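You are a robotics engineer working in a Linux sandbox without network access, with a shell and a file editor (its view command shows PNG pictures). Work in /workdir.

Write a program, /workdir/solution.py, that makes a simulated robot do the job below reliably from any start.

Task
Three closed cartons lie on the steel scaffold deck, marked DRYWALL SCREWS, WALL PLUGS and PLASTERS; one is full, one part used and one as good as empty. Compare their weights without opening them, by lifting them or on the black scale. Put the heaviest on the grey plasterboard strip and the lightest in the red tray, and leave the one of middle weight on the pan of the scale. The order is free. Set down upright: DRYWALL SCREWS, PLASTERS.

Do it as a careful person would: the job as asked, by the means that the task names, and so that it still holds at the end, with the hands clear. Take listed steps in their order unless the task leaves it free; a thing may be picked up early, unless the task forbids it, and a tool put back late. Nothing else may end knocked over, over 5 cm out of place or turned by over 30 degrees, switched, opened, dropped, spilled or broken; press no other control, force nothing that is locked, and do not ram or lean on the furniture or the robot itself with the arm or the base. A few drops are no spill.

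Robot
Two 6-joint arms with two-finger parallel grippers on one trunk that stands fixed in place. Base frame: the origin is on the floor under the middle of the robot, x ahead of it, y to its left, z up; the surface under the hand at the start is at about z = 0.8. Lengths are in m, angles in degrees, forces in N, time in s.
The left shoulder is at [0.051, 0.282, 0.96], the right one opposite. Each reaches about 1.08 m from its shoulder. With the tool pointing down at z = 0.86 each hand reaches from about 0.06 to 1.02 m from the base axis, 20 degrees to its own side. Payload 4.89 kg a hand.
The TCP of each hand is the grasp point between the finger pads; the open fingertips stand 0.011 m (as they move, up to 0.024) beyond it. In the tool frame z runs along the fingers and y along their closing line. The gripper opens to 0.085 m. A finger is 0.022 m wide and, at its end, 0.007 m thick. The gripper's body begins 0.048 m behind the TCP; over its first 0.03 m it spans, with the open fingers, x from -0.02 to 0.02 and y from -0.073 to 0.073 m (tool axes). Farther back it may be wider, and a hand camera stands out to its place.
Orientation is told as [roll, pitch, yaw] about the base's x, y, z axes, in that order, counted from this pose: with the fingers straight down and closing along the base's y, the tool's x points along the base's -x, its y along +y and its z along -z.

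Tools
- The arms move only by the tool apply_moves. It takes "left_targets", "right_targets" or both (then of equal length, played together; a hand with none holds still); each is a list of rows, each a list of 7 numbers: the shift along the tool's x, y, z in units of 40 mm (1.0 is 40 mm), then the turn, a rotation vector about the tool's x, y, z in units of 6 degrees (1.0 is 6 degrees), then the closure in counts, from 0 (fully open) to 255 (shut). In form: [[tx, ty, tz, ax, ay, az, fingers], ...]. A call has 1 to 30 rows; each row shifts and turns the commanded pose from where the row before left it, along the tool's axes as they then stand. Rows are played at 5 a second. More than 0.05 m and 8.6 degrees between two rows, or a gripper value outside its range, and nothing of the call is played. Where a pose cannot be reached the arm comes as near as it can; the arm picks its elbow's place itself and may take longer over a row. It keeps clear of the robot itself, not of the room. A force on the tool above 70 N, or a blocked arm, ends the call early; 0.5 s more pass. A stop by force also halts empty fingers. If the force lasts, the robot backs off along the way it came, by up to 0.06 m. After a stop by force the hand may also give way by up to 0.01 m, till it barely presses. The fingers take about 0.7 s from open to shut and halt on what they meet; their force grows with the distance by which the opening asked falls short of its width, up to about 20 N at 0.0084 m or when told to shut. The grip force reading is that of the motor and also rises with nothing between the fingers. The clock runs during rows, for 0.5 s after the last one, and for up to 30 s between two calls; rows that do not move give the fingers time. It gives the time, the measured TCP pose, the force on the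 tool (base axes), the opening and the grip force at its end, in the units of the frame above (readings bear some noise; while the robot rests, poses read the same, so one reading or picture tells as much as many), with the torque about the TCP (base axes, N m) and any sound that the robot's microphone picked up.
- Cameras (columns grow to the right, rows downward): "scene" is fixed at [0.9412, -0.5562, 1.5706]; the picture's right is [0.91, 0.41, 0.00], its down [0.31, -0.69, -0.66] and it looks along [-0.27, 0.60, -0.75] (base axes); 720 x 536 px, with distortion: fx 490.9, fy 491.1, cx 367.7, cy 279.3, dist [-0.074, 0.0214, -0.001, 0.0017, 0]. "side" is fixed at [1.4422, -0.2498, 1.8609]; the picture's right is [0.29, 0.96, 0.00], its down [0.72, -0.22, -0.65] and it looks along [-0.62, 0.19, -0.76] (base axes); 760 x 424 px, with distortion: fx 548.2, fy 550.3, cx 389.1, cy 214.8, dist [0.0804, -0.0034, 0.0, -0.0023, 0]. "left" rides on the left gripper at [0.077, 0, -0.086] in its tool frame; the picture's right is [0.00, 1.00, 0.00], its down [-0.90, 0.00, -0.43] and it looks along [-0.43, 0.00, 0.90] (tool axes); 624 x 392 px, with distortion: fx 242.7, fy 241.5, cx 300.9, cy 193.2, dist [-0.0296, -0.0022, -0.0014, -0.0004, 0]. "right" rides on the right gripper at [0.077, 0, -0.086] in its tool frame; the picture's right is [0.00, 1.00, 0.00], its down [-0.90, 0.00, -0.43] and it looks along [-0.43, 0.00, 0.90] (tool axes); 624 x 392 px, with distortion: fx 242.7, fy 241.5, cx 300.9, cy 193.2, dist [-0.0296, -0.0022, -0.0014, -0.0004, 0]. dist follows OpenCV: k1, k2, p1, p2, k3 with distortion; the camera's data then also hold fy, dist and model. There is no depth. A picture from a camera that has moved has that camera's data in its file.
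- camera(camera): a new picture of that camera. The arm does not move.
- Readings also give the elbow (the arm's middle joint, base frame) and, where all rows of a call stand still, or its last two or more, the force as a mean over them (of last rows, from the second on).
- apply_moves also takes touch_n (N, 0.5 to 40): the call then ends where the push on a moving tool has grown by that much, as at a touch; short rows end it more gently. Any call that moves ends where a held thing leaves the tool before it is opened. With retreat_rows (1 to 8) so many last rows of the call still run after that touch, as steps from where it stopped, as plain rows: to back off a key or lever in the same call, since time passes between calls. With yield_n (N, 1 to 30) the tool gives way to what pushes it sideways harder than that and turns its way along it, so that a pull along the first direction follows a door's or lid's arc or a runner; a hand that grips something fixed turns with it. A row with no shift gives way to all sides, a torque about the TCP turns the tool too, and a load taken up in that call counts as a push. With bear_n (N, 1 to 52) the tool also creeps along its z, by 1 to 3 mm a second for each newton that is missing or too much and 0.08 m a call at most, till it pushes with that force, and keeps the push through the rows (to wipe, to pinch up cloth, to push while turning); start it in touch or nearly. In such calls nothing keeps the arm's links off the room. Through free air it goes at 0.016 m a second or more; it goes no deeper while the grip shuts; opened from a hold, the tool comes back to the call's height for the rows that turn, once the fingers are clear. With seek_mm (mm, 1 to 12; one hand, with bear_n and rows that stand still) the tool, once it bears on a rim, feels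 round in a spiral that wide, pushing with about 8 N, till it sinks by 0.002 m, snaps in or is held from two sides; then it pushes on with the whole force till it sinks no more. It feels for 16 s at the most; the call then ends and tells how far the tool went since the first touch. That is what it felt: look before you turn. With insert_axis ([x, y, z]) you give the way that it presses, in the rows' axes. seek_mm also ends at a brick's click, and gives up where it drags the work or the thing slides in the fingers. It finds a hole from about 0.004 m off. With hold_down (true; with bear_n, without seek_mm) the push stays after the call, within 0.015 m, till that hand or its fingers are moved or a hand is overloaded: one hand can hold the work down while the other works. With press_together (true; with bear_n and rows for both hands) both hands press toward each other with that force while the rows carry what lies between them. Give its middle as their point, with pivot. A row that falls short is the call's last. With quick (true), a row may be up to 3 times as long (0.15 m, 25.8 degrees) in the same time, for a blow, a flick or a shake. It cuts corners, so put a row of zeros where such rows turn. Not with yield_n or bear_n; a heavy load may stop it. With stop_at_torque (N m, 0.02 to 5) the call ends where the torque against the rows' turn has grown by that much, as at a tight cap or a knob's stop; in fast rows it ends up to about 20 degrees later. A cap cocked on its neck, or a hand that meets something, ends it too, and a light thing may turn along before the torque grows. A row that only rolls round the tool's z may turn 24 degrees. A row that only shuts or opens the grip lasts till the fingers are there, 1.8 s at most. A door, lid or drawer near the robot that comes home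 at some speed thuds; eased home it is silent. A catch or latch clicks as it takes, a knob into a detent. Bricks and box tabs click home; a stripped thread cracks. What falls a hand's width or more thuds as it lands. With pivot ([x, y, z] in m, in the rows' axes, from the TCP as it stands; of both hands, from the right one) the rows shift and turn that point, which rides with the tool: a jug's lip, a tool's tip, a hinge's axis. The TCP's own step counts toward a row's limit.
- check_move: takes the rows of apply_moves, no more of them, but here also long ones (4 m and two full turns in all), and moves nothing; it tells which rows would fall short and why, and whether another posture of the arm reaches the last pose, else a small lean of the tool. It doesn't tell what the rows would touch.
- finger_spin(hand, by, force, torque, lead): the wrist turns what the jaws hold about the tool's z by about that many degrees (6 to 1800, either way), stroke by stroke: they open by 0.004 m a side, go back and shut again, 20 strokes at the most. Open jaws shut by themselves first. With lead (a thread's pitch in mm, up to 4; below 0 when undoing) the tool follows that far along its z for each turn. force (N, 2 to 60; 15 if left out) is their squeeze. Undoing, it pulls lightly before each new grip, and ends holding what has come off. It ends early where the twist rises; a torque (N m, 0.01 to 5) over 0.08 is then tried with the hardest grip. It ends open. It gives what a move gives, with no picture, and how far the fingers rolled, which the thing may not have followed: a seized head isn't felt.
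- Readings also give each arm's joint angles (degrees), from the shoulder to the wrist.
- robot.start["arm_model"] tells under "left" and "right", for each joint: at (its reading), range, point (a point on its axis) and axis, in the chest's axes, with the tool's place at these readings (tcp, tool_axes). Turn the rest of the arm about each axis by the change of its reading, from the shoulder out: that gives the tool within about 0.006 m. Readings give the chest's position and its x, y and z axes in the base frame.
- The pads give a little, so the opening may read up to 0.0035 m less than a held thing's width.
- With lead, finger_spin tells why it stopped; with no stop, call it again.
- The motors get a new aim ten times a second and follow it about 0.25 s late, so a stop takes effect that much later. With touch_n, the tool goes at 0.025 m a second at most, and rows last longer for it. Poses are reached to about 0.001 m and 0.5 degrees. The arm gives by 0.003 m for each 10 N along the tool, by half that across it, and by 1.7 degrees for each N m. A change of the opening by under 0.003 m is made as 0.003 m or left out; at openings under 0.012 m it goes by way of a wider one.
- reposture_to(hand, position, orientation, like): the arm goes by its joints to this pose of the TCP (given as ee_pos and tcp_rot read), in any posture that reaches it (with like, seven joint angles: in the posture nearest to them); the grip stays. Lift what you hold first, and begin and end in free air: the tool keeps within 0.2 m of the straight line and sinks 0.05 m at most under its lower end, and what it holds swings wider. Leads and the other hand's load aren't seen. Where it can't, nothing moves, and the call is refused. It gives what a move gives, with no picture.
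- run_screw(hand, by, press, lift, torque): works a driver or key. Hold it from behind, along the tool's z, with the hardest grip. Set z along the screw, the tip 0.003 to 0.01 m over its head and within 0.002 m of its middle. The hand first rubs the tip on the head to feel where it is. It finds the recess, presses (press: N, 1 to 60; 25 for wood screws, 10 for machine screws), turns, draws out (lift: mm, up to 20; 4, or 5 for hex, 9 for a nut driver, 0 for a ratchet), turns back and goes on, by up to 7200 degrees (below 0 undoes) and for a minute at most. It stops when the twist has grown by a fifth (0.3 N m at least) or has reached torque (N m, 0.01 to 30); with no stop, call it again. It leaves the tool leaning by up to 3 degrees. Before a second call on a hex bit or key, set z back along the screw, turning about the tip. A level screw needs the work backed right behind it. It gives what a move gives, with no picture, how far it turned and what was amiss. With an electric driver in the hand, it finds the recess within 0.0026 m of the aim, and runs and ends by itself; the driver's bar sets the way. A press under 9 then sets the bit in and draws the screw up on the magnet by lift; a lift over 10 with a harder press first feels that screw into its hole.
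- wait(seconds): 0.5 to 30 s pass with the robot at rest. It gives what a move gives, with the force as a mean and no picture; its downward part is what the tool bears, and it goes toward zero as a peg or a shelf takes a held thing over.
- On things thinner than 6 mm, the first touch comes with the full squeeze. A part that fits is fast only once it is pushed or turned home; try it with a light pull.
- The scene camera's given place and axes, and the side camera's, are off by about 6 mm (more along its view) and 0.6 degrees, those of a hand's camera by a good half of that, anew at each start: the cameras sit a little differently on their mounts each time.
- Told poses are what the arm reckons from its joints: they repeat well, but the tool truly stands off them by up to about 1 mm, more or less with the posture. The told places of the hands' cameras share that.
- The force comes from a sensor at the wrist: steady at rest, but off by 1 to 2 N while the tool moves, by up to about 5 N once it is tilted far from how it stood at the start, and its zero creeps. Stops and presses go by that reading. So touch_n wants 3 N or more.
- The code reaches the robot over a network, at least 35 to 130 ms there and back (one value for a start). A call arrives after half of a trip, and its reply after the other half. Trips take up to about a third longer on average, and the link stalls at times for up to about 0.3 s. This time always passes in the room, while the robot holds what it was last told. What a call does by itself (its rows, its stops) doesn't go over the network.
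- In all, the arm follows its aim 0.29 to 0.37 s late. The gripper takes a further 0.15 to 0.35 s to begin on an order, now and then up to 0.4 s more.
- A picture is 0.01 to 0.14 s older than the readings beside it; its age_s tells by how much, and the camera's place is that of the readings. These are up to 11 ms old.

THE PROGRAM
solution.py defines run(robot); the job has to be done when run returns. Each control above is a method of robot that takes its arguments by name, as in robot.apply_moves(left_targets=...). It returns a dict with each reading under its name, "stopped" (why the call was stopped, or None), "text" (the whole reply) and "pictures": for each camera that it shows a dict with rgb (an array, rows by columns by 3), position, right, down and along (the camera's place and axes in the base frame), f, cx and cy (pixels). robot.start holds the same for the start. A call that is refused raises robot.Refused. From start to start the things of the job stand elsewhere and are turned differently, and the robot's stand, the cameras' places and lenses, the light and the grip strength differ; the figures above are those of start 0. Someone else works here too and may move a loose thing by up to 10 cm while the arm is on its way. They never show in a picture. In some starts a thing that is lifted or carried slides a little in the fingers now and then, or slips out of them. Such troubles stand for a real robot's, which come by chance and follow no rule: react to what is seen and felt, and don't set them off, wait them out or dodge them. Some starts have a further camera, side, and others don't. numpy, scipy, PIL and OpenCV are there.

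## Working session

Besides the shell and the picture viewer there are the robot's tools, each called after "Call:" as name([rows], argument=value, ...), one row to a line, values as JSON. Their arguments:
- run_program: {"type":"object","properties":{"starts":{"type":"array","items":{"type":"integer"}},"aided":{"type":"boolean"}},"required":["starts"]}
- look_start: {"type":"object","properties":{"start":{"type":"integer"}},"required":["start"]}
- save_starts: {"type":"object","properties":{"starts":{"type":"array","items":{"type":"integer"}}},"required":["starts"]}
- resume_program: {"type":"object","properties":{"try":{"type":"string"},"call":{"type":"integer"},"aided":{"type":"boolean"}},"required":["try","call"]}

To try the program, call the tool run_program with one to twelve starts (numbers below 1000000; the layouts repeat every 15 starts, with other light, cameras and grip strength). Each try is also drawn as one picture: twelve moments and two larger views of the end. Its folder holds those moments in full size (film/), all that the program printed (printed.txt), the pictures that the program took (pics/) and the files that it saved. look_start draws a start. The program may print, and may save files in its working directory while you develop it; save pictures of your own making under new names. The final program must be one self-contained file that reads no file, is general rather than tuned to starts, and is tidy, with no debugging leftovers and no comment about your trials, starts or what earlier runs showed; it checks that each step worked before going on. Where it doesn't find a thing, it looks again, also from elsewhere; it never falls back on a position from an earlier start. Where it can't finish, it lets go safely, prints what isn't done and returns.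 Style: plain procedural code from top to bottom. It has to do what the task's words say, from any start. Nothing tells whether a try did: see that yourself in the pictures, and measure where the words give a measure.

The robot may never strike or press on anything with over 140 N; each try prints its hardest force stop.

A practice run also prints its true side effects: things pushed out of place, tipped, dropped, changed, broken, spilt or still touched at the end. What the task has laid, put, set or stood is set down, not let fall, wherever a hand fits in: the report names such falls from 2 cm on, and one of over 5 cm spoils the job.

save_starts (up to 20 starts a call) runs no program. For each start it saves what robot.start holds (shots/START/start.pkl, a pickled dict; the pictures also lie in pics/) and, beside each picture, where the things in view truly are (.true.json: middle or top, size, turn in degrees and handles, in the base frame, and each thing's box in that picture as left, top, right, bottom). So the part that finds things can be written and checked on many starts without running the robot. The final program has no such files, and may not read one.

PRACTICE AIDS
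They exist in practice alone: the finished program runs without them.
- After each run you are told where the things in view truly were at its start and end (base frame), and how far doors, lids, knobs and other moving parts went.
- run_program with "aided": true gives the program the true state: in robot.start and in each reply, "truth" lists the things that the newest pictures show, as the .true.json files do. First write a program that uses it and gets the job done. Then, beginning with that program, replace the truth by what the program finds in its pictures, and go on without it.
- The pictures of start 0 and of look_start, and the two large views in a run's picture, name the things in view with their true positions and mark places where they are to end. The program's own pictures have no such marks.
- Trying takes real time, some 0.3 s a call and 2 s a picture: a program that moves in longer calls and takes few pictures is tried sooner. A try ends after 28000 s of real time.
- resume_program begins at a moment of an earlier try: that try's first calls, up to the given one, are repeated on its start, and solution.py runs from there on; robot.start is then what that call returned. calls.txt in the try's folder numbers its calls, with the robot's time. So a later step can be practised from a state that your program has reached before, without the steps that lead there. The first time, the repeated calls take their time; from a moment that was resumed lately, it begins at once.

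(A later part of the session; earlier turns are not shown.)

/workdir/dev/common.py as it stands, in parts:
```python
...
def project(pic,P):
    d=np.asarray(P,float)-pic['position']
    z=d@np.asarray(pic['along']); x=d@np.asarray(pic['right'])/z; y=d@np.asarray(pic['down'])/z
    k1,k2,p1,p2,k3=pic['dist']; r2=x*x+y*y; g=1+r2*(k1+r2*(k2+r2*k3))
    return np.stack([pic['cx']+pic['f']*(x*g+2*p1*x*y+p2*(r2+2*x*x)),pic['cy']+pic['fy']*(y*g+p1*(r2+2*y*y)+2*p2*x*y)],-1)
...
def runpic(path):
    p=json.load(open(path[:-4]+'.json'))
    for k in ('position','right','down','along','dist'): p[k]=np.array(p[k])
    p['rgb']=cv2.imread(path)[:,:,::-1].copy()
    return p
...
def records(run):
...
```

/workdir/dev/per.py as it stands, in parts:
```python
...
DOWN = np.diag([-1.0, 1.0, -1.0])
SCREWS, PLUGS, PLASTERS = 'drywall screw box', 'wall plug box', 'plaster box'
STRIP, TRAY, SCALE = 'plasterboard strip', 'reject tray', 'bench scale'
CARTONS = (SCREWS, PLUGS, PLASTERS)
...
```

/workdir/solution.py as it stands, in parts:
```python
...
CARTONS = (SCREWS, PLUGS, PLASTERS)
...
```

View /workdir/dev/a.jpg

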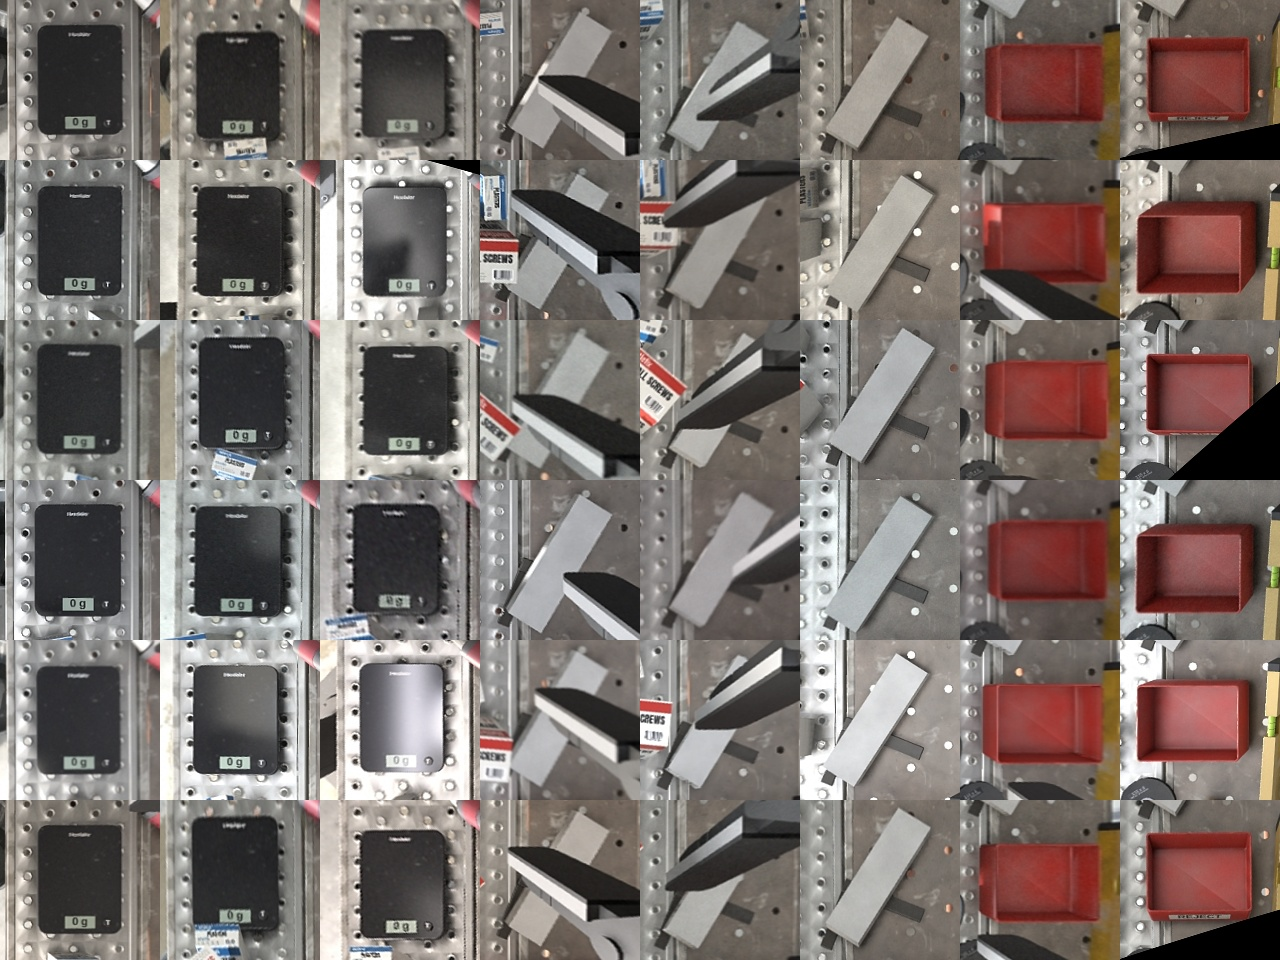

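```bash
mkdir -p /workdir/dev && cd /workdir/dev && cat > part1.py <<'E'
"""Weighs three cartons by lifting them, then sorts them onto the strip, the scale and the tray.

A pose is a 4 x 4 matrix in the base frame. A thing's frame lies at its middle, with x along its length and z up.
Things are found by matching drawn models of their print or outline to the camera pictures.
"""
from functools import lru_cache
from itertools import product
from types import SimpleNamespace

import cv2
import numpy as np
from scipy.spatial.transform import Rotation
from scipy.special import ndtr

SCREWS, PLUGS, PLASTERS = CARTONS = ('DRYWALL SCREWS', 'WALL PLUGS', 'PLASTERS')
STRIP, SCALE, TRAY = PLACES = ('plasterboard strip', 'scale', 'red tray')  # from heaviest to lightest
SIZE = {SCREWS: np.array([0.13, 0.075, 0.08]), PLUGS: np.array([0.11, 0.075, 0.06]),
        PLASTERS: np.array([0.08, 0.04, 0.06]), STRIP: np.array([0.27, 0.075, 0.016]),
        SCALE: np.array([0.17, 0.22, 0.018]), TRAY: np.array([0.20, 0.15, 0.05])}
DECK = 0.80
TRAY_WALL = 0.005
PAN_OFFSET = 0.018  # from the scale's middle to the middle of its pan, away from the display
WORK_MIDDLE, WORK_RADIUS = np.array([0.72, 0.0, DECK]), 0.52

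# Colours are (brightness, red minus blue). A carton's print: its ink and the lengths of its three lines of text.
PAPER, BLACK, GREY, RED, BLUE = (1.0, 0.0), (0.15, 0.0), (0.55, 0.0), (0.45, 0.55), (0.45, -0.45)
PRINT = {SCREWS: (RED, 0.64, 1.68, 0.69), PLUGS: (BLUE, 0.64, 1.15, 0.53), PLASTERS: (BLUE, 0.58, 0.92, 0.55)}
# The printed faces (the top and both long sides), each as its rightward, upward and outward direction.
FACES = np.array([[(1, 0, 0), (0, 1, 0), (0, 0, 1)], [(1, 0, 0), (0, 0, 1), (0, -1, 0)],
                  [(-1, 0, 0), (0, 0, 1), (0, 1, 0)]], float)

SIDE = {'left': 1, 'right': -1}
TOOL_DOWN = np.diag([-1.0, 1.0, -1.0])
FULL_OPENING = 0.085


# ---------------------------------------------------------------- geometry

def pose_of(rotation=np.eye(3), position=np.zeros(3)):
    pose = np.zeros(np.broadcast_shapes(np.shape(rotation)[:-2], np.shape(position)[:-1]) + (4, 4))
    pose[..., :3, :3], pose[..., :3, 3], pose[..., 3, 3] = rotation, position, 1
    return pose


def turn(axis, degrees):
    return Rotation.from_rotvec(np.multiply.outer(degrees, np.eye(3)['xyz'.index(axis)]), degrees=True).as_matrix()


def shifted(pose, by):
    return pose_of(position=by) @ pose


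def placed(pose, points):
    return points @ pose[..., :3, :3].swapaxes(-1, -2) + pose[..., None, :3, 3]


def lattice(*axes):
    return np.stack(np.meshgrid(*axes, indexing='ij'), -1).reshape(-1, len(axes)).astype(float)


def corners(name):
    return lattice(*[(-0.5, 0.5)] * 3) * SIZE[name]


def half_height(name, pose):
    return np.abs(pose[..., 2, :3]) @ SIZE[name] / 2


def alike(a, b, distance, degrees):
    cosine = (np.sum(a[..., :3, :3] * b[..., :3, :3], axis=(-1, -2)) - 1) / 2
    return (np.linalg.norm(a[..., :3, 3] - b[..., :3, 3], axis=-1) < distance) & (cosine > np.cos(np.radians(degrees)))


def laid_flat(pose):
    """The nearest pose with one face level, and the angle to it."""
    axis = np.abs(pose[2, :3]).argmax()
    back = Rotation.align_vectors([(0, 0, 1)], [pose[:3, axis] * np.sign(pose[2, axis])])[0]
    return pose_of(back.as_matrix() @ pose[:3, :3], pose[:3, 3]), np.degrees(back.magnitude())


def distance_to(name, pose, points):
    """Distance of points from a thing's surface, negative inside it."""
    def to_box(local, size):
        beyond = np.abs(local) - size / 2
        return np.linalg.norm(np.maximum(beyond, 0), axis=-1) + np.minimum(beyond.max(-1), 0)
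    local = (points - pose[:3, 3]) @ pose[:3, :3]
    if name != TRAY:
        return to_box(local, SIZE[name])
    hollow = SIZE[TRAY] + (-2 * TRAY_WALL, -2 * TRAY_WALL, 1)
    return np.maximum(to_box(local, SIZE[TRAY]), -to_box(local - (0, 0, 0.5 + TRAY_WALL), hollow))


def floor_of(place):
    return DECK + (TRAY_WALL if place == TRAY else SIZE[place][2])


def floor_under(things, point):
    for place in PLACES:
        if place in things and distance_to(SCALE, things[place], point) < np.inf:
            local = (point - things[place][:3, 3]) @ things[place][:3, :3]
            if np.all(np.abs(local[:2]) < SIZE[place][:2] / 2):
                return floor_of(place)
    return DECK


def finger_length(opening):
    """How far the fingertips stand beyond the TCP."""
    return 0.011 + 0.013 * np.sqrt(max(1 - (opening / FULL_OPENING) ** 2, 0))


# ---------------------------------------------------------------- pictures

def make_view(picture):
    """A camera's geometry with its white-balanced picture: brightness, red minus blue, and 1 where nothing hides it."""
    rgb = picture['rgb'].astype(np.float32)
    grey = rgb.mean(2)
    rgb /= np.median(rgb[(grey >= np.median(grey)) & (grey <= np.percentile(grey, 90))], axis=0) + 1
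    return SimpleNamespace(position=np.array(picture['position'], float), dist=list(picture.get('dist', [0] * 5)),
                           axes=np.array([picture['right'], picture['down'], picture['along']]),
                           fx=picture['f'], fy=picture.get('fy', picture['f']), cx=picture['cx'], cy=picture['cy'],
                           image=np.dstack([rgb.mean(2), rgb[..., 0] - rgb[..., 2], np.ones_like(grey)]),
                           blurs={}, trust=1.0)


def project(view, points):
    x, y, depth = np.moveaxis(((points - view.position) @ view.axes.T).astype(np.float32), -1, 0)
    x, y = x / np.maximum(depth, 1e-3), y / np.maximum(depth, 1e-3)
    k1, k2, p1, p2, k3 = map(float, view.dist)
    r2 = np.minimum(x * x + y * y, 3.5)
    gain = 1 + r2 * (k1 + r2 * (k2 + r2 * k3))
    u = view.cx + view.fx * (x * gain + 2 * p1 * x * y + p2 * (r2 + 2 * x * x))
    v = view.cy + view.fy * (y * gain + 2 * p2 * x * y + p1 * (r2 + 2 * y * y))
    return np.clip(np.stack([u, v], -1), -9999, 9999).astype(np.float32)


def sample(image, pixels):
    return cv2.remap(image, pixels, None, cv2.INTER_LINEAR)


def colours_at(view, points, blur):
    """What the camera sees at rows of points, smoothed over about `blur` metres."""
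    pixels = blur * view.fx / np.linalg.norm(points[:, 0].mean(0) + points[0].mean(0) - points[0, 0] - view.position)
    level = round(np.log2(max(pixels ** 2 - 0.6, 0.1)))
    if level not in view.blurs:
        view.blurs[level] = cv2.GaussianBlur(view.image, (0, 0), 2 ** (level / 2))
    return sample(view.blurs[level], project(view, points))


def hide(view, points):
    """Leaves out the part of the picture that the hull of these points covers."""
    points = points[(points - view.position) @ view.axes[2] > 0.01]
    if len(points) > 2:
        outline = cv2.convexHull(project(view, points).astype(np.int32))
        view.image[cv2.fillConvexPoly(np.zeros(view.image.shape[:2], np.uint8), outline, 1) > 0, 2] = 0
        view.blurs.clear()


def hide_gripper(view, tool, opening):
    half, tip = opening / 2, finger_length(opening)
    hide(view, placed(tool, lattice((-0.022, 0.022), (-0.045, 0.045), (-0.09, -0.05))))
    for s in (-1, 1):
        finger = lattice((-0.013, 0.013), (s * (half - 0.001), s * (half + 0.015)), (tip - 0.045, tip + 0.001))
        knuckle = lattice((-0.02, 0.02), (s * (half - 0.001), s * (half + 0.034)), (tip - 0.06, tip - 0.04))
        root = lattice((-0.02, 0.02), (s * 0.01, s * 0.075), (-0.08,))
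        hide(view, placed(tool, finger))
        hide(view, placed(tool, np.vstack([knuckle, root])))


def mount_error(shots):
    """How far a hand camera sits off its told place (tool axes), from the edges of the open finger pads."""
    view, tool = shots[0]
    image = cv2.GaussianBlur(np.mean([np.log(v.image[..., 0] + 0.05) for v, _ in shots], 0), (0, 0), 0.7)
    run = np.linspace(0.1, 0.9, 14)[:, None]
    edges = (((0.011, 0.011), (-0.011, 0.011), (0, 0, -1)), ((-0.011, 0.011), (-0.011, -0.026), (1, 0, 0)),
             ((0.011, 0.011), (0.011, -0.026), (-1, 0, 0)))
    points = np.vstack([np.insert(a + run * np.subtract(b, a), 1, s * 0.0427, axis=1)
                        for s in (-1, 1) for a, b, _ in edges])
    inward = np.repeat([way for _, _, way in edges] * 2, len(run), axis=0)
    on, inside, ahead = (project(view, placed(tool, points + 0.001 * way))
                         for way in (0, inward, np.cross(inward, (0, 1, 0))))
    across = (ahead - on)[:, ::-1] * np.float32([1, -1]) / np.linalg.norm(ahead - on, axis=1, keepdims=True)
    across *= np.sign(np.sum(across * (inside - on), 1, keepdims=True))
    best = np.zeros(3)
    for step, counts, width in ((0.001, (11, 11, 16), 2), (0.00025, (5, 5, 8), 1)):
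        offsets = best + step * lattice(*(range(-n, n + 1) for n in counts))
        pixels = project(view, placed(tool, points - offsets[:, None]))
        contrast = sample(image, pixels - width * across) - sample(image, pixels + width * across)
        best = offsets[np.clip(contrast, -0.6, 0.6).mean(1).argmax()]
    return best


# ---------------------------------------------------------------- models of the things

def drawn_face(axes, middle, size, blur, ground, patches):
    """Sample points of a flat face with their colours. A patch is (left, right, top, bottom, colour, cover)."""
    u, v = lattice(*((np.arange(n) + 0.5) / n for n in (size / blur / (1.5, 1.3)).astype(int))).T
    colours = np.tile(ground, (len(u), 1))
    sharp = size / blur
    for left, right, top, bottom, colour, cover in patches:
        share = ((ndtr((u - left) * sharp[0]) - ndtr((u - right) * sharp[0]))
                 * (ndtr((v - top) * sharp[1]) - ndtr((v - bottom) * sharp[1])))
        colours += cover * share[:, None] * (colour - colours)
    points = middle + np.outer(u - 0.5, axes[0]) * size[0] + np.outer(0.5 - v, axes[1]) * size[1]
    return SimpleNamespace(points=points, colours=colours.astype(np.float32), blur=blur, middle=middle, out=axes[2],
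                           area=size.prod(), band=middle + 0.352 * size[1] * axes[1])


@lru_cache(None)
def faces_of(name, fineness):
    """A carton's printed faces, or a place's outline from above, blurred to a share of the thing's width."""
    if name in PLACES:
        size = SIZE[name][:2] + 0.05
        left, top = 0.025 / size
        patches = [(left, 1 - left, top, 1 - top, {STRIP: PAPER, SCALE: BLACK, TRAY: RED}[name], 1)]
        if name == SCALE:
            patches.append((0.36, 0.64, 0.765, 0.865, GREY, 1))
        middle = np.array([0, 0, 0 if name == TRAY else SIZE[name][2] / 2])
        return [drawn_face(FACES[0], middle, size, 0.1 / fineness, GREY, patches)]
    ink, brand, title, note = PRINT[name]
    faces = []
    for axes in FACES:
        width, height, depth = np.abs(axes) @ SIZE[name]
        aspect = height / width
        fit = min(1, 0.86 / (title * aspect))
        half = fit * title * aspect / 2
        patches = [(0, 1, 0.033, 0.263, ink, 1), (0.08, 0.08 + brand * aspect, 0.08, 0.23, PAPER, 0.42),
                   (0.5 - half, 0.5 + half, 0.43 - 0.108 * fit, 0.43 + 0.108 * fit, BLACK, 0.66),
                   (0.06, 0.06 + note * aspect, 0.578, 0.716, ink, 0.36),
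                   (0.06, 0.59, 0.77, 0.95, BLACK, 0.1), (0.693, 0.935, 0.70, 0.89, BLACK, 0.42)]
        faces.append(drawn_face(axes, axes[2] * depth / 2, np.array([width, height]), SIZE[name][1] / fineness,
                                PAPER, patches))
    return faces


def pixel_area(view, face, pose):
    ray = view.position - placed(pose, face.middle[None])[..., 0, :]
    distance = np.linalg.norm(ray, axis=-1)
    facing = np.sum(ray * (pose[..., :3, :3] @ face.out), -1) / distance
    return np.where(facing > 0.25, facing * face.area * (view.fx / distance) ** 2, 0)


def normalised(colours, shown):
    count = shown.sum(-2, keepdims=True) + 1e-6
    centred = (colours - (colours * shown).sum(-2, keepdims=True) / count) * shown
    return centred / np.sqrt((centred ** 2).sum((-1, -2), keepdims=True) + 2e-4 * count)


def correlation(view, face, poses):
    """For each pose, how like the face the picture is there, and the share of the face that is in view."""
    likeness, share = [], []
    for first in range(0, len(poses), 2000):
        seen = colours_at(view, placed(poses[first:first + 2000], face.points), face.blur)
        shown = (seen[..., 2:] > 0.9).astype(np.float32)
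        likeness.append((normalised(seen[..., :2], shown) * normalised(face.colours, shown)).sum((1, 2)))
        share.append(shown.mean((1, 2)))
    return np.concatenate(likeness), np.concatenate(share)


def refine(views, name, pose, free, levels):
    """Gauss-Newton fit of a thing's model to the views. `free` picks from three shifts and three turns."""
    steps = (np.eye(6) * np.repeat([1, 2 / SIZE[name][0]], 3))[list(free)]

    def stepped(by):
        return pose_of(Rotation.from_rotvec(by[..., 3:]).as_matrix() @ pose[:3, :3], pose[:3, 3] + by[..., :3])

    for fineness in levels:
        faces = faces_of(name, fineness)
        for _ in range(10):
            probes = stepped(np.vstack([np.zeros(6), steps, -steps]) * 0.4 * faces[0].blur)
            errors = []
            for view, face in product(views, faces):
                area = pixel_area(view, face, pose)
                if area > 0:
                    seen = colours_at(view, placed(probes, face.points), face.blur)
                    shown = (seen[0, :, 2:] > 0.9).astype(np.float32)
                    seen, drawn = normalised(seen[..., :2], shown), normalised(face.colours, shown)
                    weight = view.trust * np.sqrt(area * shown.mean()) * max((seen[0] * drawn).sum(), 0) ** 2
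                    errors.append(weight * (seen - drawn).reshape(len(probes), -1))
            if not errors:
                break
            errors = np.hstack(errors)
            slopes = (errors[1:1 + len(steps)] - errors[1 + len(steps):]) / 0.8
            normal = slopes @ slopes.T
            normal += np.eye(len(steps)) * (1e-3 * np.trace(normal) / len(steps) + 1e-9)
            change = np.clip(-np.linalg.solve(normal, slopes @ errors[0]), -2, 2)
            pose = stepped(change @ steps * faces[0].blur)
            if np.abs(change).max() < 0.03:
                break
    return pose


# ---------------------------------------------------------------- finding the things

def band_points(view, name, near, radius):
    """Points at a carton's height where the view shows a narrow band of its ink."""
    step = SIZE[name][1] / 12
    axis = np.arange(-radius, radius, step)
    grid = (lattice(axis, axis, [DECK + SIZE[name][2]]) + (*near[:2], 0)).reshape(len(axis), len(axis), 3)
    seen = colours_at(view, grid, step / 2)
    tint = (np.sign(PRINT[name][0][1]) * seen[..., 1] / (seen[..., 0] + 0.2) * (seen[..., 2] > 0.5)).astype(np.float32)
    ridge = cv2.morphologyEx(tint, cv2.MORPH_TOPHAT, np.ones((7, 7)))
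    keep = (ridge > 0.12) & (tint > 0.12) & (ridge > 0.6 * cv2.dilate(ridge, np.ones((3, 3))))
    return grid[keep][np.argsort(-ridge[keep])[:400]]


def carton_guesses(view, name, near, radius, attitudes):
    """The few poses, with a printed band on such a point, that suit the view best."""
    rays = band_points(view, name, near, radius) - view.position
    scored = []
    for face in faces_of(name, 16):
        turned = pose_of(attitudes)[(attitudes @ face.out)[:, 2] > -0.5]
        bands = turned[:, :3, :3] @ face.band
        heights = DECK + half_height(name, turned) + bands[:, 2] - view.position[2]
        middles = view.position + rays[:, None] * (heights / rays[:, 2:])[..., None] - bands
        poses = pose_of(turned[:, :3, :3], middles).reshape(-1, 4, 4)
        poses = poses[pixel_area(view, face, poses) > 250]
        if len(poses):
            likeness, share = correlation(view, face, poses)
            score = likeness * np.minimum(share / 0.7, 1)
            scored += [(score[k], poses[k]) for k in np.argsort(-score)[:150] if score[k] > 0.5]
    guesses = []
    for _, pose in sorted(scored, key=lambda item: -item[0]):
        if len(guesses) < 4 + len(attitudes) // 36 and not any(alike(pose, other, 0.02, 25) for other in guesses):
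            guesses.append(pose)
    return guesses


def sighting(things, view, name, guess, may_lean):
    """Fits a carton to one view. Gives its pose and the strength of the evidence, or None."""
    pose = refine([view], name, guess, (0, 1, 2, 5), (16, 32))
    area = sum(pixel_area(view, face, pose) for face in faces_of(name, 32))
    if may_lean:
        pose = refine([view], name, pose, range(6), (16, 32))
    flat, lean = laid_flat(pose)
    if lean < 800 / np.sqrt(area + 1):
        pose, lean = refine([view], name, flat, (0, 1, 2, 5), (32, 64) if area > 4000 else (32,)), 0
    evidence, best = 0, 0
    for face in faces_of(name, 32):
        likeness, share = (value[0] for value in correlation(view, face, pose[None]))
        pixels = share * pixel_area(view, face, pose)
        if share > 0.4 and pixels > 200:
            evidence += max(likeness - 0.5, 0) * np.sqrt(pixels)
            best = max(best, likeness)
    ray = pose[:3, 3] - view.position
    gap = pose[2, 3] - half_height(name, pose) - floor_under(things, pose[:3, 3])
    if lean == 0 and abs(gap) < 0.004 + 0.05 * np.linalg.norm(ray):
        pose = shifted(pose, -gap * ray / ray[2])
    elif not (may_lean and -0.03 < gap < 0.1):
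        return None
    return SimpleNamespace(pose=pose, evidence=evidence, view=view) if best > 0.68 else None


def best_supported(sightings):
    """The sightings, one a view, of the pose with the most evidence; the most trusted of them first."""
    sightings = sorted(filter(None, sightings), key=lambda s: s.evidence * s.view.trust)
    groups = [list({id(s.view): s for s in sightings if alike(s.pose, lead.pose, 0.03, 30)}.values())
              for lead in sightings]
    group = max(groups, key=lambda members: sum(s.evidence for s in members), default=[])
    return sorted(group, key=lambda s: -s.evidence * s.view.trust)


def find_place(views, name, known):
    """The pose of the strip, scale or tray that suits all views best, with its score; searched near `known` if given."""
    def scores(poses, fineness):
        face, total, weights = faces_of(name, fineness)[0], 0, 1
        for view in views:
            likeness, share = correlation(view, face, poses)
            total, weights = total + likeness * share * (share > 0.3), weights + share
        return total / weights

    near, radius = (WORK_MIDDLE, WORK_RADIUS) if known is None else (known[:3, 3], 0.13)
    axis = np.arange(-radius, radius, 0.02)
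    middles = lattice(axis, axis, [DECK + SIZE[name][2] / 2]) + (*near[:2], 0)
    middles = middles[(np.linalg.norm(middles - near, axis=1) < radius) & (np.abs(middles[:, 0] - near[0]) < 0.34)]
    poses = pose_of(turn('z', np.arange(0, 180, 15))[:, None], middles).reshape(-1, 4, 4)
    guesses = []
    for pose in poses[np.argsort(-scores(poses, 6))[:40]]:
        if len(guesses) < 3 and not any(alike(pose, other, 0.05, 40) for other in guesses):
            guesses.append(pose)
    guesses += [pose @ pose_of(turn('z', 180)) for pose in guesses if name == SCALE]
    fitted = np.array([refine(views, name, pose, (0, 1, 5), (8, 16)) for pose in guesses])
    score = scores(fitted, 16)
    return fitted[score.argmax()], score.max()


UPRIGHT = turn('z', np.arange(0, 360, 10))
ANY_WAY_UP = np.concatenate([UPRIGHT @ turn(axis, angle) for axis, angle in
                             (('x', 0), ('x', 90), ('x', -90), ('x', 180), ('y', 90), ('y', -90))])
E
cat > t3.py <<'E'
from common import *
from part1 import *
import time,sys
NAME={SCREWS:'drywall screw box',PLUGS:'wall plug box',PLASTERS:'plaster box',STRIP:'plasterboard strip',SCALE:'bench scale',TRAY:'reject tray'}
def hp(l,h): return pose_of(Rotation.from_euler('xyz',l[h+'_tcp_rot'],degrees=True).as_matrix()@TOOL_DOWN,l[h+'_ee_pos'])
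np.set_printoptions(precision=1,suppress=True)
def survey_views(run):
    L=[l for l in records(run) if l['tag']=='survey']; views=[]
    for h in SIDE:
        vs=[(make_view(runpic(l['file'])),hp(l['now'],h)) for l in L if l['cam']==h]
        off=mount_error(vs)
        for v,t in vs:
            v.position+=t[:3,:3]@off; hide_gripper(v,t,.085); v.cam=h; views.append(v)
    for l in L:
        if l['cam'] not in SIDE:
            v=make_view(runpic(l['file'])); v.trust=.3; v.cam=l['cam']; views.append(v)
    return views,L[-1]['true']
def err(pose,t,per=360):
    return '%s %.0f'%((pose[:3,3]-t['centre'])*1000,(np.degrees(np.arctan2(pose[1,0],pose[0,0]))-t['yaw']+per/2)%per-per/2)
if __name__=='__main__':
  for run in sorted(glob.glob('../runs/00[45]_start*'))[int(sys.argv[1])::2]:
    views,T=survey_views(run); things={}; print(run)
    for name in CARTONS:
        t0=time.time()
        ss=[sighting(things,v,name,g,False) for v in views for g in carton_guesses(v,name,WORK_MIDDLE,WORK_RADIUS,UPRIGHT)]
        g=best_supported(ss)
        if not g: print(name,'NONE'); continue
        rest=best_supported([s for s in ss if s and not alike(s.pose,g[0].pose,.03,30)])
        things[name]=g[0].pose
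        print('  ',name[:6],err(g[0].pose,T[NAME[name]]),[(s.view.cam[:2],round(float(s.evidence))) for s in g],'next',round(sum(s.evidence for s in rest)),'%.1fs'%(time.time()-t0))
    for v in views:
        for n in things: hide(v,placed(things[n],corners(n)*1.1))
    for name in PLACES:
        t0=time.time(); p,sc=find_place(views,name,None)
        print('  ',name[:6],err(p,T[NAME[name]],360 if name==SCALE else 180),'%.2f'%sc,'%.1fs'%(time.time()-t0))
E
export OMP_NUM_THREADS=1 OPENBLAS_NUM_THREADS=1; python3 t3.py 0 > o0.txt 2>&1 & python3 t3.py 1 > o1.txt 2>&1; wait; cat o0.txt o1.txt
```

```text
../runs/004_start1
   DRYWAL [-2.  -1.5  0. ] -0 [('ri', 30), ('ri', 29), ('le', 25), ('le', 24), ('si', 22), ('sc', 21)] next 14 5.2s
   WALL P [-1.3 -0.9  0. ] -0 [('ri', 25), ('le', 21), ('le', 20), ('ri', 19), ('sc', 20), ('si', 10)] next 6 1.6s
   PLASTE [ 2.6 -3.2  0. ] -1 [('le', 17), ('ri', 11), ('sc', 17), ('si', 14)] next 13 4.9s
   plaste [ 0.4 -3.2 -2. ] 1 0.68 1.0s
   scale [ 2.5 -1.5  0. ] 0 0.71 1.4s
   red tr [13.1 -0.3  0. ] 2 0.47 1.3s
../runs/004_start4
   DRYWAL [-0.6 -0.3  0. ] 0 [('le', 30), ('ri', 25), ('sc', 22), ('si', 21)] next 12 4.3s
   WALL P [ 1.8 -2.3  0. ] -0 [('ri', 24), ('le', 11), ('sc', 18), ('si', 15)] next 0 1.4s
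   PLASTE [-0.1 -0.4  0. ] 0 [('le', 16), ('ri', 15), ('le', 13), ('sc', 15), ('si', 12)] next 13 4.0s
   plaste [ 1.4 -1.2 -2. ] 2 0.69 1.0s
   scale [1.4 0.4 0. ] -0 0.75 1.5s
   red tr [ 37.5 -13.7   0. ] 89 0.43 1.3s
../runs/005_start20
   DRYWAL [ 2.  -0.7  0. ] 0 [('le', 34), ('ri', 22), ('sc', 28), ('si', 25)] next 27 4.5s
   WALL P [ 2.7 -3.8  0. ] 0 [('ri', 22), ('le', 21), ('sc', 20), ('si', 15)] next 0 1.3s
   PLASTE [ 2.7 -7.8  0. ] -0 [('ri', 15), ('le', 14), ('ri', 13), ('le', 13), ('sc', 15), ('si', 10)] next 20 4.0s
   plaste [ 1.4 -1.9 -2. ] 2 0.69 1.0s
   scale [ 1.1 -0.5  0. ] -0 0.69 1.5s
   red tr [15.4 -4.4  0. ] 1 0.49 1.4s
../runs/005_start22
   DRYWAL [-0.2  0.5  0. ] 0 [('le', 28), ('ri', 26), ('ri', 26), ('le', 20), ('sc', 22), ('si', 22)] next 13 4.8s
   WALL P [-1.5  0.6  0. ] -1 [('le', 22), ('ri', 22), ('ri', 18), ('le', 16), ('sc', 24), ('si', 15)] next 8 1.8s
   PLASTE [0.1 0.1 0. ] -0 [('le', 16), ('le', 13), ('ri', 10), ('ri', 10), ('sc', 13), ('si', 11)] next 5 4.8s
   plaste [ 0.3 -0.  -2. ] 1 0.64 1.0s
   scale [2.  2.1 0. ] -1 0.70 1.5s
   red tr [38.8 -2.9  0. ] -88 0.44 1.3s
../runs/005_start24
   DRYWAL [0.3 2.1 0. ] 0 [('le', 33), ('ri', 31), ('sc', 30), ('si', 18)] next 13 4.5s
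   WALL P [0.9 1.3 0. ] 0 [('ri', 23), ('ri', 21), ('le', 18), ('sc', 20), ('si', 14)] next 0 1.2s
   PLASTE [0.9 0.5 0. ] -0 [('le', 17), ('ri', 15), ('ri', 14), ('le', 10), ('sc', 13), ('si', 12)] next 19 3.9s
   plaste [ 0.2  1.5 -2. ] 1 0.71 1.0s
   scale [2.6 3.1 0. ] 0 0.63 1.5s
   red tr [37.5 -5.1  0. ] -87 0.44 1.3s
../runs/005_start26
   DRYWAL [-0.7 -0.4  0. ] 0 [('ri', 27), ('le', 24), ('le', 21), ('sc', 24), ('si', 21)] next 11 4.5s
   WALL P [-0.4 -0.5  0. ] 0 [('ri', 24), ('le', 17), ('sc', 20), ('si', 11)] next 0 1.1s
   PLASTE [ 0.1 -0.   0. ] -0 [('ri', 14), ('le', 13), ('sc', 20), ('si', 8)] next 11 3.1s
   plaste [ 0.5  0.2 -2. ] 2 0.65 1.0s
   scale [0.2 1.3 0. ] 1 0.61 1.4s
   red tr [13.3 -4.8  0. ] 1 0.44 1.2s
../runs/005_start28
   DRYWAL [2.2 1.4 0. ] 0 [('le', 34), ('ri', 26), ('ri', 22), ('sc', 33), ('si', 27)] next 16 4.4s
   WALL P [-1.   0.9  0. ] -0 [('ri', 22), ('le', 12), ('sc', 21), ('si', 17)] next 0 1.3s
   PLASTE [2.8 0.3 0. ] -0 [('le', 13), ('le', 13), ('ri', 11), ('ri', 10), ('sc', 9), ('si', 8)] next 0 4.2s
   plaste [ 0.5  1.2 -2. ] 1 0.70 1.0s
   scale [3.  4.2 0. ] -0 0.73 1.4s
   red tr [12.5 -2.2  0. ] 3 0.46 1.3s
../runs/005_start30
   DRYWAL [-0.1 -0.6  0. ] 0 [('ri', 32), ('le', 28), ('le', 23), ('ri', 20), ('si', 31), ('sc', 22)] next 15 4.8s
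   WALL P [-0.9 -0.8  0. ] -1 [('ri', 26), ('ri', 25), ('le', 17), ('sc', 22), ('si', 19)] next 0 1.4s
   PLASTE [ 0.7 -0.8  0. ] -1 [('ri', 20), ('le', 13), ('si', 15), ('sc', 10)] next 18 4.0s
   plaste [ 1.6 -1.1 -2. ] 1 0.72 0.9s
   scale [4.5 1.4 0. ] -0 0.76 1.4s
   red tr [15.1 -3.9  0. ] 4 0.43 1.3s
../runs/004_start13
   DRYWAL [0.6 3.1 0. ] 1 [('le', 33), ('ri', 22), ('sc', 27), ('si', 17)] next 12 4.6s
   WALL P [-1.7 -1.7  0. ] 0 [('ri', 22), ('le', 13), ('sc', 19), ('si', 13)] next 6 1.4s
   PLASTE [0.9 0.6 0. ] 0 [('le', 14), ('le', 13), ('ri', 10), ('ri', 9), ('sc', 10), ('si', 10)] next 0 4.2s
   plaste [-1.4  0.7 -2. ] 2 0.71 1.0s
   scale [0.3 4.  0. ] 0 0.66 1.5s
   red tr [ 9.7 -3.3  0. ] 4 0.47 1.3s
../runs/004_start6
   DRYWAL [-2.4 -3.   0. ] 1 [('ri', 36), ('ri', 27), ('le', 25), ('le', 20), ('sc', 36), ('si', 19)] next 19 4.6s
   WALL P [ 1.5 -2.5  0. ] -0 [('ri', 24), ('le', 19), ('si', 14)] next 9 1.4s
   PLASTE [0.3 0.6 0. ] 0 [('le', 15), ('ri', 13), ('ri', 9), ('si', 17), ('sc', 10)] next 5 3.8s
   plaste [ 0.5  0.3 -2. ] 2 0.71 1.0s
   scale [-0.7  1.2  0. ] 1 0.73 1.5s
   red tr [ 41.9 -10.7   0. ] -86 0.40 1.3s
../runs/005_start21
   DRYWAL [-0.2 -4.3  0. ] 1 [('ri', 36), ('le', 25), ('ri', 23), ('le', 21), ('sc', 24), ('si', 18)] next 4 4.5s
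   WALL P [ 1.8 -2.1  0. ] 0 [('ri', 24), ('le', 19), ('sc', 17), ('si', 11)] next 9 1.2s
   PLASTE [-0.4  1.8  0. ] -0 [('le', 14), ('ri', 13), ('ri', 9), ('sc', 21), ('si', 10)] next 9 3.9s
   plaste [-0.3  0.6 -2. ] 2 0.69 1.1s
   scale [-1.   0.8  0. ] -0 0.72 1.5s
   red tr [ 32.9 -13.    0. ] 83 0.44 1.4s
../runs/005_start23
   DRYWAL [ 2.1 -2.   0. ] 0 [('ri', 30), ('le', 24), ('sc', 29), ('si', 11)] next 20 4.8s
   WALL P [0.6 1.9 0. ] 0 [('le', 23), ('ri', 22), ('sc', 17), ('si', 11)] next 9 1.2s
   PLASTE [-0.1 -0.2  0. ] -0 [('le', 15), ('ri', 13), ('sc', 12), ('si', 11)] next 11 2.9s
   plaste [ 0.4 -0.3 -2. ] 2 0.66 1.0s
   scale [2.3 1.9 0. ] 0 0.71 1.5s
   red tr [38.7 -3.2  0. ] -90 0.43 1.3s
../runs/005_start25
   DRYWAL [-0.5 -1.4  0. ] -1 [('le', 30), ('ri', 26), ('sc', 26), ('si', 16)] next 9 4.2s
   WALL P [ 1.  -0.6  0. ] 0 [('ri', 23), ('le', 13), ('sc', 15), ('si', 14)] next 17 1.0s
   PLASTE [-0.3 -3.1  0. ] -1 [('le', 17), ('le', 14), ('ri', 13), ('ri', 11), ('sc', 13), ('si', 9)] next 6 3.3s
   plaste [ 0.7 -1.2 -2. ] 2 0.70 1.0s
   scale [3.1 0.4 0. ] -0 0.66 1.4s
   red tr [ 35.2 -10.4   0. ] -89 0.44 1.3s
../runs/005_start27
   DRYWAL [0.9 3.7 0. ] -1 [('le', 33), ('ri', 24), ('sc', 36), ('si', 25)] next 44 4.8s
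   WALL P [0.8 1.5 0. ] -0 [('ri', 24), ('le', 12), ('sc', 23)] next 18 1.0s
   PLASTE [1.6 1.7 0. ] -0 [('le', 15), ('ri', 10), ('le', 9), ('ri', 8), ('sc', 11), ('si', 10)] next 6 2.9s
   plaste [ 1.6  4.3 -2. ] 2 0.72 1.0s
   scale [0.7 5.1 0. ] -1 0.76 1.5s
   red tr [20.8 -6.6  0. ] 33 0.39 1.2s
../runs/005_start29
   DRYWAL [-2.9 -2.3  0. ] -0 [('ri', 34), ('le', 29), ('sc', 19)] next 14 4.5s
   WALL P [-3.2 -1.6  0. ] -0 [('ri', 25), ('ri', 21), ('le', 20), ('le', 16), ('si', 29), ('sc', 21)] next 8 1.3s
   PLASTE [ 3.1 -1.   0. ] -0 [('le', 15), ('le', 14), ('ri', 13), ('ri', 10), ('sc', 15), ('si', 11)] next 7 4.2s
   plaste [-0.8 -2.5 -2. ] 1 0.73 0.9s
   scale [3.  1.1 0. ] 0 0.63 1.5s
   red tr [ 7.5 -5.2  0. ] 2 0.47 1.3s
../runs/005_start31
   DRYWAL [ 0.3 -1.9  0. ] -0 [('ri', 30), ('ri', 30), ('le', 23), ('le', 23), ('sc', 32), ('si', 16)] next 10 4.8s
   WALL P [ 0.2 -1.1  0. ] -0 [('ri', 24), ('le', 21), ('le', 20), ('ri', 19), ('sc', 17), ('si', 15)] next 6 1.6s
   PLASTE [0.3 0.1 0. ] -1 [('le', 17), ('ri', 11), ('sc', 12), ('si', 11)] next 5 4.8s
   plaste [-0.7 -1.1 -2. ] 1 0.68 1.0s
   scale [1.8 1.3 0. ] -1 0.64 1.5s
   red tr [12.5 -1.1  0. ] 2 0.46 1.3s
```

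```bash
cd /workdir/dev && sed -i 's/rgb\[\.\.\., 0\] - rgb\[\.\.\., 2\]/rgb[..., 0] - rgb[..., 1:].max(2)/' part1.py && cat > t4.py <<'E'
from t3 import *
import part1
for run in sorted(glob.glob('../runs/00[45]_start*')):
    views,T=survey_views(run)
    for v in views:
        for n in CARTONS: hide(v,placed(pose_of(Rz(T[NAME[n]]['yaw']),T[NAME[n]]['centre']),corners(n)*1.1))
    name=TRAY
    p,sc=find_place(views,name,None)
    out=[]
    for v in views:
        q,s2=find_place([v],name,p); out.append('%s %s %.2f'%(v.cam[:2],err(q,T[NAME[name]],180).replace(' 0. ]',']'),s2) if s2>.15 else '')
    print(run[-7:],err(p,T[NAME[name]],180),'%.2f'%sc,'|',' | '.join(filter(None,out)))
E
python3 t4.py
```

```text
_start1 [20.7 -0.4  0. ] 1 0.49 | le [ 49.1 -18.4  ] 88 0.32 | le [-28.7 -17.5  ] -84 0.29 | ri [17.9 -0.8 ] 2 0.38 | ri [30.9  0.2 ] 0 0.40 | sc [40.5 -5.  ] 86 0.25 | si [ 49.8 -21.1  ] -88 0.33
start13 [18.4 -3.4  0. ] 2 0.50 | le [13.8 26.3 ] 7 0.30 | le [-34.4   0.2  ] -86 0.34 | ri [14.7 -3.2 ] 4 0.37 | ri [29.9 -3.3 ] 0 0.39 | sc [-4.8 -2.7 ] 2 0.30 | si [30.2  0.1 ] -90 0.33
_start4 [31.9 -6.8  0. ] -1 0.44 | le [37.9 -4.1 ] -86 0.24 | le [-42.2  -7.1  ] -90 0.26 | ri [30.2 -7.1 ] -1 0.33 | ri [41.7 -5.6 ] -5 0.36 | sc [31.3  0.2 ] 88 0.28 | si [6.  2.9] 2 0.28
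_start6 [ 54.5 -17.3   0. ] 87 0.43 | le [22.2 20.2 ] -7 0.27 | le [-41.6  -7.9  ] -85 0.25 | ri [32.6 -6.8 ] 0 0.33 | ri [45.7 -1.5 ] -4 0.36 | sc [1.5 6.4] 1 0.34 | si [43.4 -1.2 ] 85 0.22
start20 [20.6 -4.6  0. ] 0 0.50 | le [16.3 16.5 ] 3 0.32 | le [-25.6  -7.4  ] -87 0.34 | ri [18.7 -5.2 ] 0 0.38 | ri [35.9 -4.5 ] 0 0.39 | sc [6.3 6.9] 0 0.37 | si [9.  1.9] -2 0.26
start21 [ 40.9 -14.    0. ] 80 0.46 | le [33.7 -1.5 ] -86 0.25 | le [-47.6 -10.1  ] -83 0.25 | ri [33.4 -4.3 ] 1 0.32 | ri [61.3 -0.6 ] -5 0.30 | sc [ 33.  -15.1  ] 86 0.27 | si [ 39.4 -13.7  ] -88 0.31
start22 [46.6 -5.1  0. ] -89 0.46 | le [40.7 -8.1 ] 89 0.33 | le [-36.9  -6.7  ] -86 0.32 | ri [20.4  0.1 ] 0 0.39 | ri [41.7 -1.3 ] -0 0.40 | sc [ 9.3 16.8 ] 2 0.27 | si [43.6 -8.9 ] 86 0.26
start23 [44.1 -3.7  0. ] -89 0.48 | le [13.9 16.  ] 3 0.31 | le [-24.9  -7.9  ] -89 0.31 | ri [18.2 -2.1 ] 1 0.37 | ri [33.4 -0.8 ] 1 0.39 | sc [ 30.  -16.8  ] 86 0.26 | si [24.1  5.4 ] 90 0.27
start24 [43.8 -5.5  0. ] -88 0.47 | le [10.9 21.5 ] 3 0.32 | le [-31.1  -6.9  ] 89 0.32 | ri [16.9 -2.9 ] 2 0.37 | ri [34.3 -1.8 ] 0 0.38 | sc [  2.2 -11.   ] -2 0.25 | si [21.8 -9.6 ] -89 0.33
start25 [ 46.7 -21.    0. ] 87 0.44 | le [12.6 13.1 ] -7 0.24 | le [-19.1  16.4  ] 1 0.21 | ri [16.5 -5.9 ] -0 0.35 | ri [35.  -2.2 ] -3 0.34 | sc [24.8 10.  ] -89 0.33 | si [2.2 5.4] 2 0.29
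start26 [17.3 -4.6  0. ] 1 0.47 | le [16.1 17.5 ] 3 0.31 | le [-26.8  -8.5  ] -88 0.34 | ri [15.9 -4.9 ] 0 0.39 | ri [32.4 -3.8 ] -0 0.39 | sc [25.9  0.4 ] 86 0.26 | si [31.4  5.6 ] 88 0.30
start27 [19.9 -6.8  0. ] 34 0.40 | le [23.2 -3.8 ] 20 0.18 | le [-43.5   3.9  ] -48 0.21 | ri [16.  -4.6 ] -0 0.36 | ri [28.9  0.5 ] -1 0.33 | sc [-4.  11.9 ] 6 0.29 | si [  0.  -51.3  ] 6 0.32
start28 [19.1 -2.2  0. ] 2 0.48 | le [13.4 21.5 ] 4 0.31 | le [-32.9  -6.4  ] -86 0.30 | ri [15.4 -2.4 ] 3 0.37 | ri [28.7 -2.8 ] 0 0.39 | sc [ 7.5 16.2 ] 1 0.33 | si [12.   0.5 ] -2 0.25
start29 [19.9 -4.7  0. ] 0 0.51 | le [16.3 17.4 ] 5 0.31 | le [-31.  -14.8  ] -88 0.34 | ri [11.4 -6.3 ] 2 0.37 | ri [28.4 -4.3 ] 0 0.40 | sc [ 29.8 -17.   ] 89 0.29 | si [16.6  4.  ] 0 0.40
start30 [23.2 -4.4  0. ] 1 0.46 | le [15.9 16.3 ] 5 0.30 | le [-32.1 -12.9  ] -85 0.28 | ri [19.  -4.1 ] 3 0.37 | ri [35.  -4.5 ] 0 0.40 | sc [31.9 -3.4 ] 85 0.23 | si [ 9.8 18.1 ] 3 0.35
start31 [21.2 -1.1  0. ] 0 0.48 | le [41.2 -8.8 ] 89 0.33 | le [-35.9  -5.1  ] -82 0.27 | ri [17.7 -1.6 ] 2 0.38 | ri [33.5 -1.  ] 0 0.40 | sc [ 32.8 -18.8  ] 89 0.32 | si [-1.6 -1.5 ] -1 0.26
```

```bash
cd /workdir/dev && python3 - <<'E'
s=open('part1.py').read()
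s=s.replace('''                           area=size.prod(), band=middle + 0.352 * size[1] * axes[1])
''','''                           area=size.prod(), band=middle + 0.352 * size[1] * axes[1], walls=None)
''')
s=s.replace('''        patches = [(left, 1 - left, top, 1 - top, {STRIP: PAPER, SCALE: BLACK, TRAY: RED}[name], 1)]
        if name == SCALE:
            patches.append((0.36, 0.64, 0.765, 0.865, GREY, 1))
        middle = np.array([0, 0, 0 if name == TRAY else SIZE[name][2] / 2])
        return [drawn_face(FACES[0], middle, size, 0.1 / fineness, GREY, patches)]
''','''        patches = [(left, 1 - left, top, 1 - top, {STRIP: PAPER, SCALE: BLACK, TRAY: RED}[name], 1)]
        if name == SCALE:
            patches.append((0.36, 0.64, 0.765, 0.865, GREY, 1))
        face = drawn_face(FACES[0], SIZE[name] * (0, 0, 0.5), size, 0.1 / fineness, GREY, patches)
        if name == TRAY:
            nearest = (np.abs(face.points[:, :2]) - size / 2).argmax(1)
            face.walls = np.eye(3)[nearest] * np.sign(face.points)
            face.colours[:, 0] = 0
        return [face]
''')
s=s.replace('''def normalised(colours, shown):''','''def colours_on(view, face, poses):
    """What the view shows at a face's points for each pose, and which of them are in view."""
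    points = placed(poses, face.points)
    if face.walls is not None:  # the tray's outline is the foot of its near walls and the rim of its far ones
        outward = face.walls @ poses[:, :3, :3].swapaxes(1, 2)
        points[np.sum(outward * (view.position - points), -1) > 0, 2] = DECK
    seen = colours_at(view, points, face.blur)
    return seen[..., :2] * face.colours.any(0, keepdims=True).clip(0, 1) if face.walls is not None else seen[..., :2], (seen[..., 2:] > 0.9).astype(np.float32)


def normalised(colours, shown):''')
s=s.replace('''        seen = colours_at(view, placed(poses[first:first + 2000], face.points), face.blur)
        shown = (seen[..., 2:] > 0.9).astype(np.float32)
        likeness.append((normalised(seen[..., :2], shown) * normalised(face.colours, shown)).sum((1, 2)))
''','''        seen, shown = colours_on(view, face, poses[first:first + 2000])
        likeness.append((normalised(seen, shown) * normalised(face.colours, shown)).sum((1, 2)))
''')
s=s.replace('''                    seen = colours_at(view, placed(probes, face.points), face.blur)
                    shown = (seen[0, :, 2:] > 0.9).astype(np.float32)
                    seen, drawn = normalised(seen[..., :2], shown), normalised(face.colours, shown)
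                    weight = view.trust * np.sqrt(area * shown.mean())''','''                    seen, shown = colours_on(view, face, probes)
                    seen, drawn = normalised(seen, shown[0]), normalised(face.colours, shown[0])
                    weight = view.trust * np.sqrt(area * shown[0].mean())''')
open('part1.py','w').write(s)
E
python3 t4.py
```

```text
_start1 [ 2.8 -0.8  0. ] 1 0.75 | le [  6.1 -11.7  ] 1 0.43 | le [  8.  -13.2  ] -0 0.28 | ri [1.5 0.2] 1 0.48 | ri [3.9 1. ] 1 0.47 | sc [ 2.3 -3.2 ] 1 0.48 | si [ 13.8 -16.7  ] -0 0.47
start13 [-0.7  0.   0. ] 0 0.77 | le [ 3.  -0.6 ] -0 0.37 | le [-0.2  4.5 ] 0 0.34 | ri [-1.1  0.1 ] 1 0.46 | ri [-1.3  0.3 ] 1 0.46 | sc [-9.4 -6.8 ] 1 0.45 | si [5.3 2. ] -1 0.48
_start4 [ 0.8 -3.4  0. ] 1 0.76 | le [-0.6 -7.5 ] 0 0.27 | le [-6.3 -0.9 ] 4 0.33 | ri [ 0.9 -2.8 ] 1 0.44 | ri [ 2.5 -5.5 ] 1 0.42 | sc [1.7 0.2] 0 0.47 | si [-0.7 -2.7 ] 1 0.43
_start6 [ 2.4 -2.5  0. ] 1 0.75 | le [-1.9 -6.4 ] -1 0.28 | le [-7.9  2.4 ] 4 0.35 | ri [ 3.1 -3.2 ] 1 0.44 | ri [ 5.  -1.8 ] 1 0.42 | sc [-3.8  0.5 ] 0 0.46 | si [ 3.7 -0.1 ] -0 0.48
start20 [ 4.3 -3.1  0. ] 0 0.79 | le [ 4.8 -5.2 ] 0 0.39 | le [ 5.8 -1.7 ] 0 0.39 | ri [ 3.2 -3.4 ] 0 0.48 | ri [ 7.4 -3.6 ] 0 0.48 | sc [-2.3  2.4 ] 0 0.47 | si [ 5.3 -1.5 ] 1 0.47
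start21 [ 1.  -1.1  0. ] 2 0.71 | le [-5.7 -2.9 ] -1 0.28 | le [-10.1   2.   ] 4 0.33 | ri [ 3. -1.  0.] 1 0.43 | ri [0.2 0.8] 1 0.40 | sc [ -4.3 -13.3  ] -0 0.48 | si [  9.9 -10.   ] -0 0.47
start22 [3.7 0.3 0. ] 0 0.77 | le [-0.4 -3.8 ] 2 0.43 | le [-0.8 -3.6 ] -1 0.32 | ri [3.9 1. ] -0 0.48 | ri [ 8.9 -0.8 ] -0 0.48 | sc [ 2.8 11.4 ] 1 0.44 | si [ 6.8 -6.8 ] -0 0.48
start23 [ 5.8 -0.7  0. ] 1 0.73 | le [ 3.  -4.5 ] 3 0.31 | le [ 2.1 -1.  ] 0 0.44 | ri [ 6.4 -0.7 ] 1 0.48 | ri [ 7.8 -0.  ] 0 0.48 | sc [ -7.9 -15.4  ] -0 0.48 | si [-13.    4.7  ] -1 0.47
start24 [3.3 1.2 0. ] 0 0.76 | le [-0.6 -3.8 ] -1 0.33 | le [-1.4  0.2 ] 0 0.35 | ri [3.4 1.9] 0 0.47 | ri [6.6 2.1] 0 0.46 | sc [-2.9 -9.  ] -1 0.47 | si [-2.  -8.5 ] -1 0.48
start25 [ 0.1 -1.8  0. ] 1 0.74 | le [ -0.6 -10.2  ] -1 0.25 | le [ -5.2 -11.9  ] 3 0.38 | ri [ 0.6 -0.6 ] 0 0.46 | ri [ 0.5 -3.7 ] 1 0.41 | sc [ 0.6 11.4 ] -0 0.47 | si [-5.4  0.1 ] 0 0.44
start26 [2.7 0.2 0. ] 0 0.78 | le [ 5.3 -6.2 ] 0 0.34 | le [ 5.6 -0.8 ] 1 0.39 | ri [2.6 0.7] 0 0.47 | ri [2.6 0.2] 0 0.47 | sc [-10.6   0.8  ] -0 0.48 | si [2.8 6.3] 0 0.48
start27 [-0.   1.4  0. ] -0 0.65 | le [ 73.8 -19.3  ] -16 0.16 | le [-9.4  5.1 ] 3 0.30 | ri [1.  1.1] -0 0.47 | ri [-1.   2.3 ] -1 0.39 | sc [-5.6  2.5 ] 1 0.42 | si [ -3.2 -23.4  ] -1 0.39
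start28 [0.1 1.5 0. ] 0 0.78 | le [ 2.6 -3.8 ] -0 0.38 | le [ 1.6 -0.  ] 1 0.31 | ri [-0.8  1.8 ] 1 0.47 | ri [-0.4  1.1 ] 0 0.46 | sc [1.2 8.3] 0 0.46 | si [ 1.4 -2.9 ] 1 0.47
start29 [-2.1 -1.6  0. ] 1 0.76 | le [ 4.8 -8.4 ] -0 0.37 | le [ 4.6 -7.7 ] 1 0.36 | ri [-4.  -0.9 ] 1 0.47 | ri [-2.5 -0.5 ] 1 0.47 | sc [ -3.3 -15.7  ] 1 0.48 | si [6.1 0.2] 1 0.48
start30 [ 2.3 -0.6  0. ] 1 0.76 | le [ 4.2 -8.4 ] -0 0.36 | le [ 3.4 -7.5 ] 0 0.28 | ri [1.5 0.2] 1 0.46 | ri [ 4.5 -0.8 ] 1 0.46 | sc [-6.9 -1.5 ] -0 0.46 | si [5.5 8.5] 1 0.44
start31 [ 2.1 -0.8  0. ] 0 0.76 | le [ 0.6 -4.1 ] 1 0.42 | le [-19.5 -48.5  ] -60 0.27 | ri [ 2.  -0.3 ] 0 0.48 | ri [6.4 0. ] 0 0.47 | sc [  5.2 -16.9  ] 1 0.48 | si [-2.5  0.2 ] -0 0.46
```

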